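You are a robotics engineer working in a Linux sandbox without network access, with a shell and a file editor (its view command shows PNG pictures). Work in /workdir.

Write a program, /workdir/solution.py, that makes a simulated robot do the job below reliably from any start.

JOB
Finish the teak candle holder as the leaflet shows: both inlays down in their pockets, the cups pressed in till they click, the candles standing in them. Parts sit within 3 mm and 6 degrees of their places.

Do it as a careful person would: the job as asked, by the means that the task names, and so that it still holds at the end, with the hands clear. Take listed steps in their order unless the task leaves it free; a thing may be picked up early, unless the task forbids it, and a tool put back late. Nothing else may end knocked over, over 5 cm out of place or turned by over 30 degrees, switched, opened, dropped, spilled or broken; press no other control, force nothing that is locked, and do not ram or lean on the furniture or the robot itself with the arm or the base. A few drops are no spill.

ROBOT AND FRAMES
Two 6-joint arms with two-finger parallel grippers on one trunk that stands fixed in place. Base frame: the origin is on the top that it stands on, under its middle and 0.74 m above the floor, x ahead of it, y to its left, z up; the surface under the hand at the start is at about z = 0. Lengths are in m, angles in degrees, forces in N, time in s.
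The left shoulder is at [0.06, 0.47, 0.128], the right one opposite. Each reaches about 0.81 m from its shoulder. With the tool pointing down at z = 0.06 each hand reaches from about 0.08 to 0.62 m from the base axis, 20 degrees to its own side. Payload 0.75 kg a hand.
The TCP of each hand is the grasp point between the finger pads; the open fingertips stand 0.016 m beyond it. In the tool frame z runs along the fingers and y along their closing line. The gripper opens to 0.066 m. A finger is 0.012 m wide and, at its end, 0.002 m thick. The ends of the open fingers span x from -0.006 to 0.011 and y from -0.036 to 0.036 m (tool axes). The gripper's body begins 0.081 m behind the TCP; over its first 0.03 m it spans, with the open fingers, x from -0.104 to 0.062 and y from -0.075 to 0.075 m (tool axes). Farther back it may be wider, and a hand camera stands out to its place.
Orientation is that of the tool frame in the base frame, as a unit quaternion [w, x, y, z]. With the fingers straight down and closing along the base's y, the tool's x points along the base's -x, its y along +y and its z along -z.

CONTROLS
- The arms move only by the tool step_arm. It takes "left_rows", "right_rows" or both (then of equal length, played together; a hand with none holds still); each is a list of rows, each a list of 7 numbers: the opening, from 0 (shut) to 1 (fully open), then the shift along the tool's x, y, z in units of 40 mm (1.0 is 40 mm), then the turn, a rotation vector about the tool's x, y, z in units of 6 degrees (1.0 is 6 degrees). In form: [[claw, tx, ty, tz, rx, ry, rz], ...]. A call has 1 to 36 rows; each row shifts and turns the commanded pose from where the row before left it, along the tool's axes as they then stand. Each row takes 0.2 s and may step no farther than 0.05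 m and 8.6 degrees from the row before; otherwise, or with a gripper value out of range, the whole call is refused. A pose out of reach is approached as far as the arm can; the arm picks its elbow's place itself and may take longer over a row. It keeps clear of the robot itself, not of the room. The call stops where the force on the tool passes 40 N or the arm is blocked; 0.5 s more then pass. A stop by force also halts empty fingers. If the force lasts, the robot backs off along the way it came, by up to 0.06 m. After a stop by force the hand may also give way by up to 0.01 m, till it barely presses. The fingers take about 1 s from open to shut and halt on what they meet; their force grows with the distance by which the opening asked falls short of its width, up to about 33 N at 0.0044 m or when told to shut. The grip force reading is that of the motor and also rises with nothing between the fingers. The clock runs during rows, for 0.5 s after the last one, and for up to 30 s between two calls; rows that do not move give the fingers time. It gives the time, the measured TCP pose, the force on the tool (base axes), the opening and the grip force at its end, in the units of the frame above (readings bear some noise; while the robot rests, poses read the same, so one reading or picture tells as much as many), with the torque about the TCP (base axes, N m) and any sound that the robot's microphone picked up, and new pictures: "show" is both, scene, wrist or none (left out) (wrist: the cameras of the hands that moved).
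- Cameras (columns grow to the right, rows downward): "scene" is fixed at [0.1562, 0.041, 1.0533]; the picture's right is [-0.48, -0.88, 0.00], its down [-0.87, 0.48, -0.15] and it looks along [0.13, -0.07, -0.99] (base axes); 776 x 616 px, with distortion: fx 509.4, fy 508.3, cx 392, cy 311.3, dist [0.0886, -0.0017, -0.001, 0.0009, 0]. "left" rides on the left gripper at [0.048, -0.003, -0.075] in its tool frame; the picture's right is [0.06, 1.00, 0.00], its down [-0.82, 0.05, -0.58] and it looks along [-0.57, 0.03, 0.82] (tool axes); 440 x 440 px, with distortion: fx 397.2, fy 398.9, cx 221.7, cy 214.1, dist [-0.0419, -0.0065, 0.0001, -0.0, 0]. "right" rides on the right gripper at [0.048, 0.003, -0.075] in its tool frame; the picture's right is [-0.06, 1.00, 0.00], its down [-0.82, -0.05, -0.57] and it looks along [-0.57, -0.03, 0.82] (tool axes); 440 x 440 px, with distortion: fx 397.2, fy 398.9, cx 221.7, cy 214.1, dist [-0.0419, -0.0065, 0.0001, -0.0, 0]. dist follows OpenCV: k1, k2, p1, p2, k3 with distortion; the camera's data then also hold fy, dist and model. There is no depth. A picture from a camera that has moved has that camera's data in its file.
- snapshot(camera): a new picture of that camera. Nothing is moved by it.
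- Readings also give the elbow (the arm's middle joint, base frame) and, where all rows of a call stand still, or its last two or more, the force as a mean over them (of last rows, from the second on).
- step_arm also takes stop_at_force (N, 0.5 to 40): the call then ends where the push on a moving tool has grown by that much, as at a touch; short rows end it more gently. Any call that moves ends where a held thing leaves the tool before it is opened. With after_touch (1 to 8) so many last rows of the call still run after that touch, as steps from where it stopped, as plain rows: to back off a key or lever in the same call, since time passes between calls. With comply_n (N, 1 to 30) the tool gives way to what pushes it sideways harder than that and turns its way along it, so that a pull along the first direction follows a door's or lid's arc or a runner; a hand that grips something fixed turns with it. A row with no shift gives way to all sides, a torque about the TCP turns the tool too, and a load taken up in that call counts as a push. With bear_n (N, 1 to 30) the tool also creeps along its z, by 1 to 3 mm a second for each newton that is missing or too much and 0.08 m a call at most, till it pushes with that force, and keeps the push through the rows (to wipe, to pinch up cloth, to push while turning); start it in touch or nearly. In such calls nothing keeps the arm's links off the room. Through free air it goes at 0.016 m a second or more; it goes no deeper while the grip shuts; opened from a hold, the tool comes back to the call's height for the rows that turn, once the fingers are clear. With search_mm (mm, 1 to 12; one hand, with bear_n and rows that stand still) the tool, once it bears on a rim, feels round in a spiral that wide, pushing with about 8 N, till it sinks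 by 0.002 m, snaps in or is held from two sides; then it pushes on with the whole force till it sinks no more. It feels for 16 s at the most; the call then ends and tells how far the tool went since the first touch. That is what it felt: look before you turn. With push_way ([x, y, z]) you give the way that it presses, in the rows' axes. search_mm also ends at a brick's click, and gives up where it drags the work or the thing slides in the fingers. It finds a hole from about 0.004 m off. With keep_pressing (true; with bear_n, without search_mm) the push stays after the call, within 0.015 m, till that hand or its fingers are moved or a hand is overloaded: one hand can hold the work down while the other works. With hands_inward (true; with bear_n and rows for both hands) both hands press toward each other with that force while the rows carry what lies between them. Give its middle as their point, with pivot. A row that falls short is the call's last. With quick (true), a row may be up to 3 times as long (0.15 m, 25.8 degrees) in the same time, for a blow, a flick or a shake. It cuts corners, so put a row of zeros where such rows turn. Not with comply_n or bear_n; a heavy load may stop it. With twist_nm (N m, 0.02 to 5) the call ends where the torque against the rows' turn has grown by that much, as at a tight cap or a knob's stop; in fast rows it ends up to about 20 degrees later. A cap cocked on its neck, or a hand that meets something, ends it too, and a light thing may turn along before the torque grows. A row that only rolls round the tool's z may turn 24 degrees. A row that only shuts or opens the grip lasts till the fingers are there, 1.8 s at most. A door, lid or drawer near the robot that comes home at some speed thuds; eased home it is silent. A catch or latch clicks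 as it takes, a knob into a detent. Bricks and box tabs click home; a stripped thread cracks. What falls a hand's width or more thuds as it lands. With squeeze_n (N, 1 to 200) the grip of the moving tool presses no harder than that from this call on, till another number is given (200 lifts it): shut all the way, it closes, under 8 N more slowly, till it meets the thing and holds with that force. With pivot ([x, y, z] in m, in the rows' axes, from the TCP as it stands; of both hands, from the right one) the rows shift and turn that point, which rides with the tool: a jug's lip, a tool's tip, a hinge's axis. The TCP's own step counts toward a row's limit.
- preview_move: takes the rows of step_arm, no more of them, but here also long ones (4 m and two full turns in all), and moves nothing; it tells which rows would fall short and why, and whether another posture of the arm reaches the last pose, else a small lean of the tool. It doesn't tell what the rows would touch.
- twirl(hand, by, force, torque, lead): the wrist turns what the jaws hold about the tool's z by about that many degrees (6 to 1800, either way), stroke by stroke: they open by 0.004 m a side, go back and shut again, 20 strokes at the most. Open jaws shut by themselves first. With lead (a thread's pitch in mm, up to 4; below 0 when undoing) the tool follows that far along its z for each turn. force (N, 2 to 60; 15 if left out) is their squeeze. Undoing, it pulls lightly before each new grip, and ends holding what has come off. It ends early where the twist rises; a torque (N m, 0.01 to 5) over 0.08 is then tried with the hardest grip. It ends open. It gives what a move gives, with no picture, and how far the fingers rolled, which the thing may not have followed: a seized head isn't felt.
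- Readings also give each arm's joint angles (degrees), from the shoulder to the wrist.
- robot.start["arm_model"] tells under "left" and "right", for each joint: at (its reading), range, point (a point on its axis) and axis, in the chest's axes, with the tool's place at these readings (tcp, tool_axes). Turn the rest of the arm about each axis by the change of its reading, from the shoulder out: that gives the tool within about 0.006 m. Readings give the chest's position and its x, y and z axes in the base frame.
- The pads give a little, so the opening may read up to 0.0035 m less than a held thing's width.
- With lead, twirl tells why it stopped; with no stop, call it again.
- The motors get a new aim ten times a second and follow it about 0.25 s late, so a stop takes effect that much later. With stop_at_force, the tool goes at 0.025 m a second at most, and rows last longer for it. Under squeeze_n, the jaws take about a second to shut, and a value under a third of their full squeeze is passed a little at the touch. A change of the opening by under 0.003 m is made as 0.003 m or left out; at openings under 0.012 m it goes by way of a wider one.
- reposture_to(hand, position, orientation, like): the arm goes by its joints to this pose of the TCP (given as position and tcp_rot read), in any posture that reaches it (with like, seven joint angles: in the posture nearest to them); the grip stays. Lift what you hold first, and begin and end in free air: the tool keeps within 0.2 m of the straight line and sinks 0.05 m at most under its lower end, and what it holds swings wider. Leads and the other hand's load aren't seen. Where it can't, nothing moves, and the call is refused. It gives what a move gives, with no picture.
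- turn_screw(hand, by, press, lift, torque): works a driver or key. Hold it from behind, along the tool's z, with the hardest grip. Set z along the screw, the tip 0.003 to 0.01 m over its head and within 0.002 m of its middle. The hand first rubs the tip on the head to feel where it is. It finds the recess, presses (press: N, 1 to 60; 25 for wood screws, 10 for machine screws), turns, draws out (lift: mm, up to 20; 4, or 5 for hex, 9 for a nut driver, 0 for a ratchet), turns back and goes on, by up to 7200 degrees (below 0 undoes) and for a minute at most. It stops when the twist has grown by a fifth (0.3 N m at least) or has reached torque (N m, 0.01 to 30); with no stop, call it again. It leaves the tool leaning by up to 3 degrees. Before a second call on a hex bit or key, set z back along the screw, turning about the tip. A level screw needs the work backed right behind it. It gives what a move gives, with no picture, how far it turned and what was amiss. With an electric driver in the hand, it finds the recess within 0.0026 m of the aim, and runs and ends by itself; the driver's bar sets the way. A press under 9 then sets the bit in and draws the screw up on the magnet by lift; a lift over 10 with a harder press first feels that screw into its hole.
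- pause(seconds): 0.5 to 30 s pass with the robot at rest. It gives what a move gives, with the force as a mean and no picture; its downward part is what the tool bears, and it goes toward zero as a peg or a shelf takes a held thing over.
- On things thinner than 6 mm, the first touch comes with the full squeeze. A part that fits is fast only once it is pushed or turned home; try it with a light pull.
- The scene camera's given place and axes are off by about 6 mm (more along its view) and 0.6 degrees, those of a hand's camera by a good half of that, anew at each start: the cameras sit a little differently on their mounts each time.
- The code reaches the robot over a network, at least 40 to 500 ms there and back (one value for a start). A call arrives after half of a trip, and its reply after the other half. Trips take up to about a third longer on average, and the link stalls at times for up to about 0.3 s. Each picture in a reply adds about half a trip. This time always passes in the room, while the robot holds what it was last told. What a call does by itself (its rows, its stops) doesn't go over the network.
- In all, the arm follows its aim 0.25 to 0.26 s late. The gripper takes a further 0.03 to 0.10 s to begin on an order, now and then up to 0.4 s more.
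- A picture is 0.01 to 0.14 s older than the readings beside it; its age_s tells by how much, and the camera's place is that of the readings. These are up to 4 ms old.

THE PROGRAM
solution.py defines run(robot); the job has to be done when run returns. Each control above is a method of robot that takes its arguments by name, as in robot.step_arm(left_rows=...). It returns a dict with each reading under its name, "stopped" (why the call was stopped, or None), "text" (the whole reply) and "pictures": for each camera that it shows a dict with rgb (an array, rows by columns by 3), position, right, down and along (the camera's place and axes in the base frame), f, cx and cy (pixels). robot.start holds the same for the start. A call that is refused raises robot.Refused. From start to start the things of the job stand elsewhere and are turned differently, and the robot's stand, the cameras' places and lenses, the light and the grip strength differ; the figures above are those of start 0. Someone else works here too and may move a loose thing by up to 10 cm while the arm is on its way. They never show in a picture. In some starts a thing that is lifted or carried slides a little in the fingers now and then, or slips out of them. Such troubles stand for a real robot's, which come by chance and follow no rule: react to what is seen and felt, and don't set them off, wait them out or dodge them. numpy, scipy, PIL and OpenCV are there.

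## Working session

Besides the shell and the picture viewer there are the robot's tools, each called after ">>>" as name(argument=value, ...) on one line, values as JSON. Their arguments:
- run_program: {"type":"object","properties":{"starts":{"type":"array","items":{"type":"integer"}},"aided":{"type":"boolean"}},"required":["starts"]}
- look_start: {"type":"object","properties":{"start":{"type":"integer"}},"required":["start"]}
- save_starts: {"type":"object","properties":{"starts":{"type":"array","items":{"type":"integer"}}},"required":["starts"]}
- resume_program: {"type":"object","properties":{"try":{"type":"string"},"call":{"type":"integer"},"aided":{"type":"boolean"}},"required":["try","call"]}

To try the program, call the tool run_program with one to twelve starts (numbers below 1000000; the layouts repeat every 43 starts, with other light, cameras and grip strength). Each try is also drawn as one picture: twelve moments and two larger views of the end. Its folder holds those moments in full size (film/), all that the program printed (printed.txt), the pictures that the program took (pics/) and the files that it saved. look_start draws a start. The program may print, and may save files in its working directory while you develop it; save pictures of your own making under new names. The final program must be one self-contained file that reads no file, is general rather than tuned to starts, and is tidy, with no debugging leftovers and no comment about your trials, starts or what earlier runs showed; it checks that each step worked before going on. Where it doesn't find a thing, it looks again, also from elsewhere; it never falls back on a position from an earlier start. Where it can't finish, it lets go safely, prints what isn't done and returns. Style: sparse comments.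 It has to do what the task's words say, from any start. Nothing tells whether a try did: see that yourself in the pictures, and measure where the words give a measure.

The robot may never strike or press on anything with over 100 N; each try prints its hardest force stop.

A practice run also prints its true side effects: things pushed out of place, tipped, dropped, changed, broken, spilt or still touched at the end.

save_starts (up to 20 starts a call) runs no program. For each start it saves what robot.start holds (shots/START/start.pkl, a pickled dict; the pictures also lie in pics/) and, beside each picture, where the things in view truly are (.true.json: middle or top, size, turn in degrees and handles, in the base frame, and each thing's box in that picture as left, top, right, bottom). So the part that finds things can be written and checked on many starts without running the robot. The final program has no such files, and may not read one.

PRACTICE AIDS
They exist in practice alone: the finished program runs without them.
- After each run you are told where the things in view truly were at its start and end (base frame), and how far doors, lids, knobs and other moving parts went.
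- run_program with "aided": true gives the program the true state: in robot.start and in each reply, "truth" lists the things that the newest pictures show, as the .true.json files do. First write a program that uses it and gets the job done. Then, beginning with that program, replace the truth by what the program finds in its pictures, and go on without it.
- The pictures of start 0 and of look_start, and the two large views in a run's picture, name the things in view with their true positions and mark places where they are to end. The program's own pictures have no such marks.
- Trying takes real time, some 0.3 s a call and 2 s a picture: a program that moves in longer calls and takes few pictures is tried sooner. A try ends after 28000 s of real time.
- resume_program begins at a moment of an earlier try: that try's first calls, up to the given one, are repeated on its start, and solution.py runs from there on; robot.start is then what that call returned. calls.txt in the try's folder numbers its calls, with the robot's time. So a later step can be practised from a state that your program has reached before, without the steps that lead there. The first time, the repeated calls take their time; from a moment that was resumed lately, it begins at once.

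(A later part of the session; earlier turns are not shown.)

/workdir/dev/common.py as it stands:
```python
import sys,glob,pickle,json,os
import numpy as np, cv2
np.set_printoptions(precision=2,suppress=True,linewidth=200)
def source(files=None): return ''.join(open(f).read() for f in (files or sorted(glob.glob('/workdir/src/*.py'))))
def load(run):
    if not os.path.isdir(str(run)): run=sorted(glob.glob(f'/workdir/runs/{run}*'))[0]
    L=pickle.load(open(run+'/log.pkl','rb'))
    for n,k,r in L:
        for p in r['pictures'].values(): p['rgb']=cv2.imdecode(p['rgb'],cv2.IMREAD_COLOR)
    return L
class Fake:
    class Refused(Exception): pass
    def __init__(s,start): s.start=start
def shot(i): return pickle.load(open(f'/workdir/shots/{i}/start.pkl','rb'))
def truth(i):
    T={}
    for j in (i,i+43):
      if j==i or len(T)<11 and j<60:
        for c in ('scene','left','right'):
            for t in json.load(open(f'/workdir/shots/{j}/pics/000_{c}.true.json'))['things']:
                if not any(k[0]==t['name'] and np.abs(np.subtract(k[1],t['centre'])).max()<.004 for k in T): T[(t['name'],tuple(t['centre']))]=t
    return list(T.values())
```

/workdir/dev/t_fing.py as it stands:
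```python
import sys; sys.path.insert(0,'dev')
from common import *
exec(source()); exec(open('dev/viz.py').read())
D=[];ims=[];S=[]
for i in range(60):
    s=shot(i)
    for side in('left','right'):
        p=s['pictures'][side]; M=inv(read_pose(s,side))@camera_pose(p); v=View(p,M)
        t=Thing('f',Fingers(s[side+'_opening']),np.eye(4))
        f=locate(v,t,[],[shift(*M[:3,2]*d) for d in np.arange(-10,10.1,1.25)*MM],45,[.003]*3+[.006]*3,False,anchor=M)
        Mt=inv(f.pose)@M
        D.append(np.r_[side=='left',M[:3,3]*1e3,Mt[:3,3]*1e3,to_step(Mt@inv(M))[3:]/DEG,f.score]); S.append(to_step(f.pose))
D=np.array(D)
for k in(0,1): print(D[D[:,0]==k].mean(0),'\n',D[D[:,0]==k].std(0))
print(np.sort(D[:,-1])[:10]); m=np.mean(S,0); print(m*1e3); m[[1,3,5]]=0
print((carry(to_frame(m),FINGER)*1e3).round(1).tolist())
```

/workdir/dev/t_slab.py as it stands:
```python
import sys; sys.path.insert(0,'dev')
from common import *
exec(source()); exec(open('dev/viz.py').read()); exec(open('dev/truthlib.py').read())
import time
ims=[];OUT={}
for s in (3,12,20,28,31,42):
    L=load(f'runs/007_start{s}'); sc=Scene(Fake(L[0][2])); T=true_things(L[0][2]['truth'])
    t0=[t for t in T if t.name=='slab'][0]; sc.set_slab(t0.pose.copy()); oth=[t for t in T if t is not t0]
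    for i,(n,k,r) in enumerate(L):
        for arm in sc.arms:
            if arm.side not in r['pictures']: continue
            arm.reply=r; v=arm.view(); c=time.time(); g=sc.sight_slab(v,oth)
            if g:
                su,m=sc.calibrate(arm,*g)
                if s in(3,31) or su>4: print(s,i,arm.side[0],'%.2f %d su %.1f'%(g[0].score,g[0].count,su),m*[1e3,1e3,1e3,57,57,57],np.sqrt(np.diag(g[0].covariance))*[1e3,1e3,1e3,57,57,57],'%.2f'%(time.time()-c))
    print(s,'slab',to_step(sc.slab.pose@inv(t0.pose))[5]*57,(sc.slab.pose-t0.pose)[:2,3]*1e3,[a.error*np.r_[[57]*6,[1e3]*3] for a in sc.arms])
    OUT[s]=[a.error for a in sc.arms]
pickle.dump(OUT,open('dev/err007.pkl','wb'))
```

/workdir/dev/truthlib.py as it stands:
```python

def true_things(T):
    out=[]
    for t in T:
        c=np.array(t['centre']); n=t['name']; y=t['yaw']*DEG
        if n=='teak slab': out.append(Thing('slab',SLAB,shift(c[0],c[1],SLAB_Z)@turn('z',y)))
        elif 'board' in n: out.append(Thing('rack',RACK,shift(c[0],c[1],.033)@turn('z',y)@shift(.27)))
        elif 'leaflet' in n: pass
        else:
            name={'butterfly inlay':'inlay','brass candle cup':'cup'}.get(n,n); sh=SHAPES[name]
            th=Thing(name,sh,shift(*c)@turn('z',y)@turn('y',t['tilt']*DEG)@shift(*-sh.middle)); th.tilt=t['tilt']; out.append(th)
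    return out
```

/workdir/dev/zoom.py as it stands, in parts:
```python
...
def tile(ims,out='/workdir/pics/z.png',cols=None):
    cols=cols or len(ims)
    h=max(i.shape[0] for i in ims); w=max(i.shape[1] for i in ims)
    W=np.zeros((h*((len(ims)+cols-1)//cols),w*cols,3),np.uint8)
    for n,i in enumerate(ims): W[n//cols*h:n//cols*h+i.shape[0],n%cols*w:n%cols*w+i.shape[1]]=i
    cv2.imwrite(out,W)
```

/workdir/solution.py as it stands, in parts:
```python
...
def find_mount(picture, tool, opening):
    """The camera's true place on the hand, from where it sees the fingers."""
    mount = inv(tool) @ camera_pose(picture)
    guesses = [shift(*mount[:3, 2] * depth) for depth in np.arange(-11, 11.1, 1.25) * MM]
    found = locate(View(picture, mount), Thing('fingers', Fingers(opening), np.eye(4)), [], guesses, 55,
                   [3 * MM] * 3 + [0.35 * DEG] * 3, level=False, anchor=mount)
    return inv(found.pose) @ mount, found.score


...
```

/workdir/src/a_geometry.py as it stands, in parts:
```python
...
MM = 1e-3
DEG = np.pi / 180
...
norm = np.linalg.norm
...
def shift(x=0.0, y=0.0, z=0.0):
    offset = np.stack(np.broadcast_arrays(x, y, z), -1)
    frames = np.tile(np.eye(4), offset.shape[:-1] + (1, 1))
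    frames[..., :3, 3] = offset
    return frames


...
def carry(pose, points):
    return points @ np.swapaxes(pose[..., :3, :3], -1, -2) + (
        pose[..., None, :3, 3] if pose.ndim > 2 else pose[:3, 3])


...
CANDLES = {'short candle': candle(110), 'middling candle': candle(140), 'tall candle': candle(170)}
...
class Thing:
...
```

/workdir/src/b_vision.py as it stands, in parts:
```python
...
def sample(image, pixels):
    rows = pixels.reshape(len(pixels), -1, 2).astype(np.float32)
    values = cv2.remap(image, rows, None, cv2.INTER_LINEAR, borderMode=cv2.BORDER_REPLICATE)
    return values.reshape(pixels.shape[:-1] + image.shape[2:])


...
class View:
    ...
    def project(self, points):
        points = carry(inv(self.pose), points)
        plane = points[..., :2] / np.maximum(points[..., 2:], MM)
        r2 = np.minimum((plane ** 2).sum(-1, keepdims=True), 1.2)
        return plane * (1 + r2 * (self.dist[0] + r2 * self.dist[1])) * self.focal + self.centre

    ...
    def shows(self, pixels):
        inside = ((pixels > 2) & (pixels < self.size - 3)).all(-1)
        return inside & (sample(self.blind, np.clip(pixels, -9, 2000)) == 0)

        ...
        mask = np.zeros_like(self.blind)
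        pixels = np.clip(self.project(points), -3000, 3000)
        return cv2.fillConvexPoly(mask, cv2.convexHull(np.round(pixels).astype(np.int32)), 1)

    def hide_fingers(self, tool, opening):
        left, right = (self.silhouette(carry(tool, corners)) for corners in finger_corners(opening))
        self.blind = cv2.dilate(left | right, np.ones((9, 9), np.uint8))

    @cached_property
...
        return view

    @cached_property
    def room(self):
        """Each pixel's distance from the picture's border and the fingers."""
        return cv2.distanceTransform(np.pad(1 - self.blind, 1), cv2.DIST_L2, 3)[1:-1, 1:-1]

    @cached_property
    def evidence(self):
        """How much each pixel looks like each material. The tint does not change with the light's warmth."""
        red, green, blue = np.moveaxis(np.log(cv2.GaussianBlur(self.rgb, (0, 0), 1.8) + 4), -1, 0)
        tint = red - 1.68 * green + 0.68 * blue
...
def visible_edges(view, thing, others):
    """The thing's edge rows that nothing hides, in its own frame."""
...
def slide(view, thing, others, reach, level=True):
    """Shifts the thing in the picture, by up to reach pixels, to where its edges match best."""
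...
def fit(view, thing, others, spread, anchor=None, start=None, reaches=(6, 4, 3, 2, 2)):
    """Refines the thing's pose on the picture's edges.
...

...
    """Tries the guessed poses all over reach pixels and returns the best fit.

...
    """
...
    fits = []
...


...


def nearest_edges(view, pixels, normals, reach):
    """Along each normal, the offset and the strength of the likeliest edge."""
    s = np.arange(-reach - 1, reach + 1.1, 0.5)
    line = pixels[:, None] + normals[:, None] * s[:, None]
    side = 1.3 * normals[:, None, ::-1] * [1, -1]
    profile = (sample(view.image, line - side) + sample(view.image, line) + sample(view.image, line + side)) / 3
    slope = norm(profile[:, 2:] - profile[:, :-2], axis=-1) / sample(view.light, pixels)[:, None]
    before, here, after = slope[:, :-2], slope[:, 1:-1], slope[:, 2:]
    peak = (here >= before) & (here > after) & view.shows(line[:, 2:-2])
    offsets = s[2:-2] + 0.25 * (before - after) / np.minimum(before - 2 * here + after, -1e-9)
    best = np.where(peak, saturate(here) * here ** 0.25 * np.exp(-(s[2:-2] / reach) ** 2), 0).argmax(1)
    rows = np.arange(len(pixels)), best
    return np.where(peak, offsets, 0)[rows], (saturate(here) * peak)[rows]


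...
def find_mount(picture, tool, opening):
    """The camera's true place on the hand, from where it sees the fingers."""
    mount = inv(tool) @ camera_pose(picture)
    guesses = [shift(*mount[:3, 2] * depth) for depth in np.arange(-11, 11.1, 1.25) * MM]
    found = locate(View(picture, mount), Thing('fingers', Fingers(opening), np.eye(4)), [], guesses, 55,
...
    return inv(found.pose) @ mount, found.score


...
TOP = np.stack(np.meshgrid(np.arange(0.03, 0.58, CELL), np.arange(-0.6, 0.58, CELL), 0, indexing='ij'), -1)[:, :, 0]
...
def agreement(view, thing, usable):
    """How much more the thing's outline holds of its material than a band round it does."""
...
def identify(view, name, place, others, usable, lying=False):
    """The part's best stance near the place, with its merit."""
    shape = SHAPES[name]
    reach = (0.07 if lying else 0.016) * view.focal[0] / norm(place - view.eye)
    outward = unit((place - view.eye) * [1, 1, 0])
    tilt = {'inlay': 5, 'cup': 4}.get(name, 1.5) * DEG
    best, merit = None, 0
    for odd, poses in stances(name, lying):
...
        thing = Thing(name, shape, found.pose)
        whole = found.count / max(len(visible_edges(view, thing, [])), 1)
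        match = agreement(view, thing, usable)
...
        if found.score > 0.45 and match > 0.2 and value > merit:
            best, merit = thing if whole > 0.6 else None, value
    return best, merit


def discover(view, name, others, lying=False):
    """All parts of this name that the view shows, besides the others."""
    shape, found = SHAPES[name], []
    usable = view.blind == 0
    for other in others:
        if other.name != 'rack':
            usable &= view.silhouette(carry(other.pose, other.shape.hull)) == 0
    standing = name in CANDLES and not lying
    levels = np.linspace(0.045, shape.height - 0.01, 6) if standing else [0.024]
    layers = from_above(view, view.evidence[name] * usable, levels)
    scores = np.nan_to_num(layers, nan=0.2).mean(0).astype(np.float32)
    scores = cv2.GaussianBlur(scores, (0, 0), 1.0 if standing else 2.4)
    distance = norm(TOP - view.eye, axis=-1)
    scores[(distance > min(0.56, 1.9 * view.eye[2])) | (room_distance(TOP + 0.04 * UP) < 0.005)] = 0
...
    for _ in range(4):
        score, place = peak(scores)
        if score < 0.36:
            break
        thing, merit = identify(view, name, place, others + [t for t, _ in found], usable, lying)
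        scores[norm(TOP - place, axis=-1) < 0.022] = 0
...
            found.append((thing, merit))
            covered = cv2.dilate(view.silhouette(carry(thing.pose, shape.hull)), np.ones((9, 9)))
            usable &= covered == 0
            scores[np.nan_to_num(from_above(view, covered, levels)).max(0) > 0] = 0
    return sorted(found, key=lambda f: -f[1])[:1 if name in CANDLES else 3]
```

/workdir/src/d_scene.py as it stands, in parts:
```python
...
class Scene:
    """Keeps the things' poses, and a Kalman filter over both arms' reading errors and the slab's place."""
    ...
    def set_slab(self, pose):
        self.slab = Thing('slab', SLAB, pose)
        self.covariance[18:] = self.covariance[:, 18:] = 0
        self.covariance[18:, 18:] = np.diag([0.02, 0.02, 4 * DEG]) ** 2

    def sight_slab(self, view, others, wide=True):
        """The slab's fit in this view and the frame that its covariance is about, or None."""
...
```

View /workdir/pics/z.png

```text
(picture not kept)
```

```bash
cd /workdir && python3 - <<'E'
p='/workdir/src/b_vision.py'; s=open(p).read()
s=s.replace('''    @cached_property
    def room(self):''','''    @cached_property
    def halved(self):
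        (f, fy), (cx, cy) = self.focal / 2, self.centre / 2 - 0.25
        rgb = cv2.resize(self.rgb, None, fx=0.5, fy=0.5, interpolation=cv2.INTER_AREA)
        view = View(dict(rgb=rgb, f=f, fy=fy, cx=cx, cy=cy, dist=self.dist), self.pose)
        view.blind = np.ascontiguousarray(self.blind[::2, ::2])
        return view

    @cached_property
    def room(self):''')
a=s.index("def locate("); b=s.index("def nearest_edges")
s=s[:a]+'''def locate(view, thing, others, guesses, reach, spread, level=True, anchor=None, tries=3, loose=False):
    """Tries the guessed poses all over reach pixels and returns the best fit.

    With loose, the prior is the guess rather than the pose that the thing has.
    """
    coarse = view.halved if reach > 28 else view
    reach *= coarse.focal[0] / view.focal[0]
    slid = [slide(coarse, Thing(thing.name, thing.shape, guess), others, reach, level) for guess in guesses]
    fits = []
    for _, pose in sorted(slid, key=lambda found: -found[0])[:tries]:
        prior = Thing(thing.name, thing.shape, pose) if loose else thing
        rough = fit(coarse, prior, others, spread, anchor, pose, reaches=(6, 4, 3))
        fits.append(fit(view, prior, others, spread, anchor, rough.pose, reaches=(3, 2, 2)))
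    return max(fits, key=explained)


def explained(found):
    return (found.score - 0.3) * found.count / (found.count + 80)


'''+s[b:]
a=s.index("        offsets = np.arange(-4, 5) * 0.012"); b=s.index("    return best, merit")
s=s[:a]+'''        steps = np.arange(-4, 5) * 0.012 if name in CANDLES else [-0.008, 0, 0.008]
        guesses = [shift(*place + outward * d) @ pose for pose in poses for d in (steps if len(poses) == 1 else [0])]
        found = locate(view, Thing(name, shape, guesses[0]), others, guesses, reach,
                       [0.01, 0.01, 4 * MM, tilt, tilt, 0.2], loose=True)
        thing = Thing(name, shape, found.pose)
        whole = found.count / max(len(visible_edges(view, thing, [])), 1)
        match = agreement(view, thing, usable)
        value = explained(found) + 0.3 * match - odd
        if found.score > 0.45 and match > 0.2 and value > merit:
            best, merit = thing if whole > 0.6 else None, value
'''+s[b:]
s=s.replace("    for _ in range(5):\n        score, place","    if standing:\n        scores[norm((TOP - view.eye)[..., :2], axis=-1) < 0.05] = 0\n    for _ in range(4):\n        score, place")
s=s.replace("if thing and merit > 0.3:","if thing and merit > (0.38 if name in CANDLES else 0.34):")
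s=s.replace("[3 * MM] * 3 + [0.35 * DEG] * 3, level=False, anchor=mount)","[3 * MM] * 3 + [0.35 * DEG] * 3, False, mount)")
open(p,'w').write(s)
E
sed -i "s/('short candle','cup','tall candle','middling candle','inlay')/('short candle','cup','inlay','middling candle','tall candle')/" dev/t_det.py
OMP_NUM_THREADS=1 python3 dev/t_det.py; python3 dev/t_fing.py | tail -3 | head -2; python3 dev/t_slab.py | cut -c1-60 | tail -16
```

```text
inlay {'ok': 45, 'FALSE': 0, 'STANCE': 1, 'MISS': 1} [0.41 0.44 0.54]
cup {'ok': 95, 'FALSE': 0, 'STANCE': 0, 'MISS': 2} [0.43 0.49 0.58]
short candle {'ok': 18, 'FALSE': 0, 'STANCE': 0, 'MISS': 1} [0.52 0.54 0.55]
middling candle {'ok': 14, 'FALSE': 0, 'STANCE': 0, 'MISS': 0} [0.39 0.43 0.55]
tall candle {'ok': 18, 'FALSE': 0, 'STANCE': 0, 'MISS': 8} [0.4  0.41 0.5 ]
124.21099472045898
[0.81 0.84 0.84 0.85 0.85 0.85 0.85 0.85 0.86 0.86]
[ 0.06  0.05 -0.08  0.21  3.16  0.29]
12 slab -0.7873599328124994 [-6.05 -0.58] [array([-0.44, -0.
20 slab 0.6108647437689376 [4.8  1.55] [array([-0.07, -0.09,
28 slab 0.7159295488535306 [3.63 1.03] [array([ 0.62, -0.13,
31 0 r 0.87 282 su 1.4 [-9.71 -1.27 -4.6   0.74  3.33  1.44]
31 3 l 0.86 257 su 2.1 [-13.38  -3.11   0.96  -2.82   2.53  
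31 4 l 0.84 354 su 1.4 [-0.85 -1.54 -1.78 -1.03  0.07 -0.37]
31 7 r 0.88 337 su 1.2 [-0.27  1.54 -1.04  0.73  0.92  0.06]
31 8 r 0.64 77 su 1.2 [ 3.06 -3.83  0.36 -0.62 -1.03 -0.42] 
31 9 r 0.91 211 su 0.9 [-0.97 -0.52  1.21  0.34  0.16 -0.08]
31 10 r 0.91 344 su 1.0 [-0.6   1.25  1.36  0.46  0.29 -0.15
31 13 r 0.89 350 su 1.3 [-1.73  3.29  0.19  0.36  0.03 -0.02
31 29 l 0.87 281 su 1.2 [-1.41  0.83  0.4  -0.31 -0.17  0.06
31 30 l 0.88 171 su 1.0 [-1.23  1.22  0.85 -0.03  0.02  0.12
31 31 l 0.65 74 su 0.9 [-0.51  1.89  0.07  0.1  -0.34 -0.12]
31 slab 0.8971993940215003 [2.67 2.35] [array([-0.55,  0.1 ,
42 slab -0.16987917422985732 [-5.16  3.28] [array([ 0.95, -0
```

View /workdir/pics/z.png

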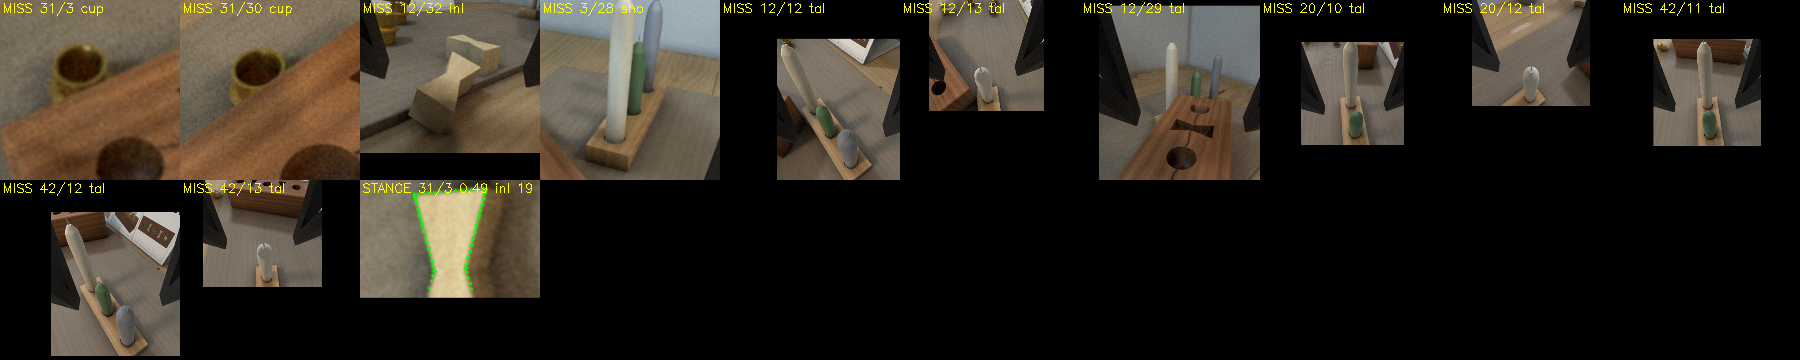

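```bash
cd /workdir
cat > dev/t_crack.py <<'E'
import sys; sys.path.insert(0,'dev')
from common import *
exec(source()); exec(open('dev/viz.py').read()); exec(open('dev/truthlib.py').read())
E=pickle.load(open('dev/err007.pkl','rb')); ims=[]; ALL=[]
xs,ys=np.meshgrid(np.arange(-135,135,.2)*MM,np.arange(10,-10,-.2)*MM)
for s in (3,12,20,28,31,42):
    L=load(f'runs/007_start{s}'); sc=Scene(Fake(L[0][2])); T=true_things(L[0][2]['truth']); acc=0;w=0
    t0=[t for t in T if t.name=='slab'][0]; sc.set_slab(t0.pose.copy())
    for a,e in zip(sc.arms,E[s]): a.error=e
    for i,(n,k,r) in enumerate(L):
        for arm in sc.arms:
            if arm.side not in r['pictures']: continue
            arm.reply=r; v=arm.view(); g=sc.sight_slab(v,[t for t in T if t is not t0])
            if not g: continue
            ALL.append((s,i,{k:x for k,x in r['pictures'][arm.side].items()},v.pose,v.blind,g[0].pose))
            P=carry(g[0].pose,np.dstack([xs,ys,0*xs])); uv=v.project(P); ok=v.shows(uv)*(.15/norm(P-v.eye,axis=-1))**6
            im=sample(v.rgb,uv); im/=np.median(im[...,0][ok>0]); acc=acc+im*ok[...,None]; w=w+ok
    ims.append(np.clip(acc/(w[...,None]+1e-9)*170,0,255).astype(np.uint8)[...,::-1].copy())
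m=np.mean(ims,0); d=cv2.GaussianBlur(m[...,2],(0,0),1.5)
print([(int(round(xs[0,j]*1e3)),round(ys[d[25:75,j].argmin()+25,0]*1e3,1)) for j in range(0,1350,10) if 15<abs(xs[0,j]*1e3)<41 or 55<abs(xs[0,j]*1e3)<81 or 111<xs[0,j]*1e3<130])
tile(ims+[m.astype(np.uint8)],cols=1); pickle.dump(ALL,open('dev/slabviews.pkl','wb'))
E
python3 dev/t_crack.py | sed 's/np.float64//g; s/[() ]//g'
```

```text
[-79,0.8,-77,0.0,-75,-0.4,-73,-0.6,-71,-0.8,-69,-0.6,-67,-0.8,-65,-1.0,-63,-1.0,-61,-0.4,-59,0.6,-57,1.0,-55,1.0,-39,-1.2,-37,-1.4,-35,-0.6,-33,-0.2,-31,0.0,-29,0.0,-27,0.4,-25,0.8,-23,1.0,-21,1.2,-19,1.0,-17,0.2,-15,-0.4,17,-0.2,19,-1.0,21,-1.2,23,-1.2,25,-0.8,27,-0.4,29,0.0,31,0.0,33,0.0,35,0.6,37,1.2,39,1.2,41,0.8,57,-1.0,59,-0.6,61,0.2,63,1.0,65,0.8,67,0.6,69,0.6,71,0.8,73,0.6,75,0.4,77,-0.2,79,-0.8,81,-1.4,113,-1.0,115,-1.2,117,-1.2,119,-0.8,121,0.2,123,0.8,125,-1.8,127,-1.8,129,-1.8]
```

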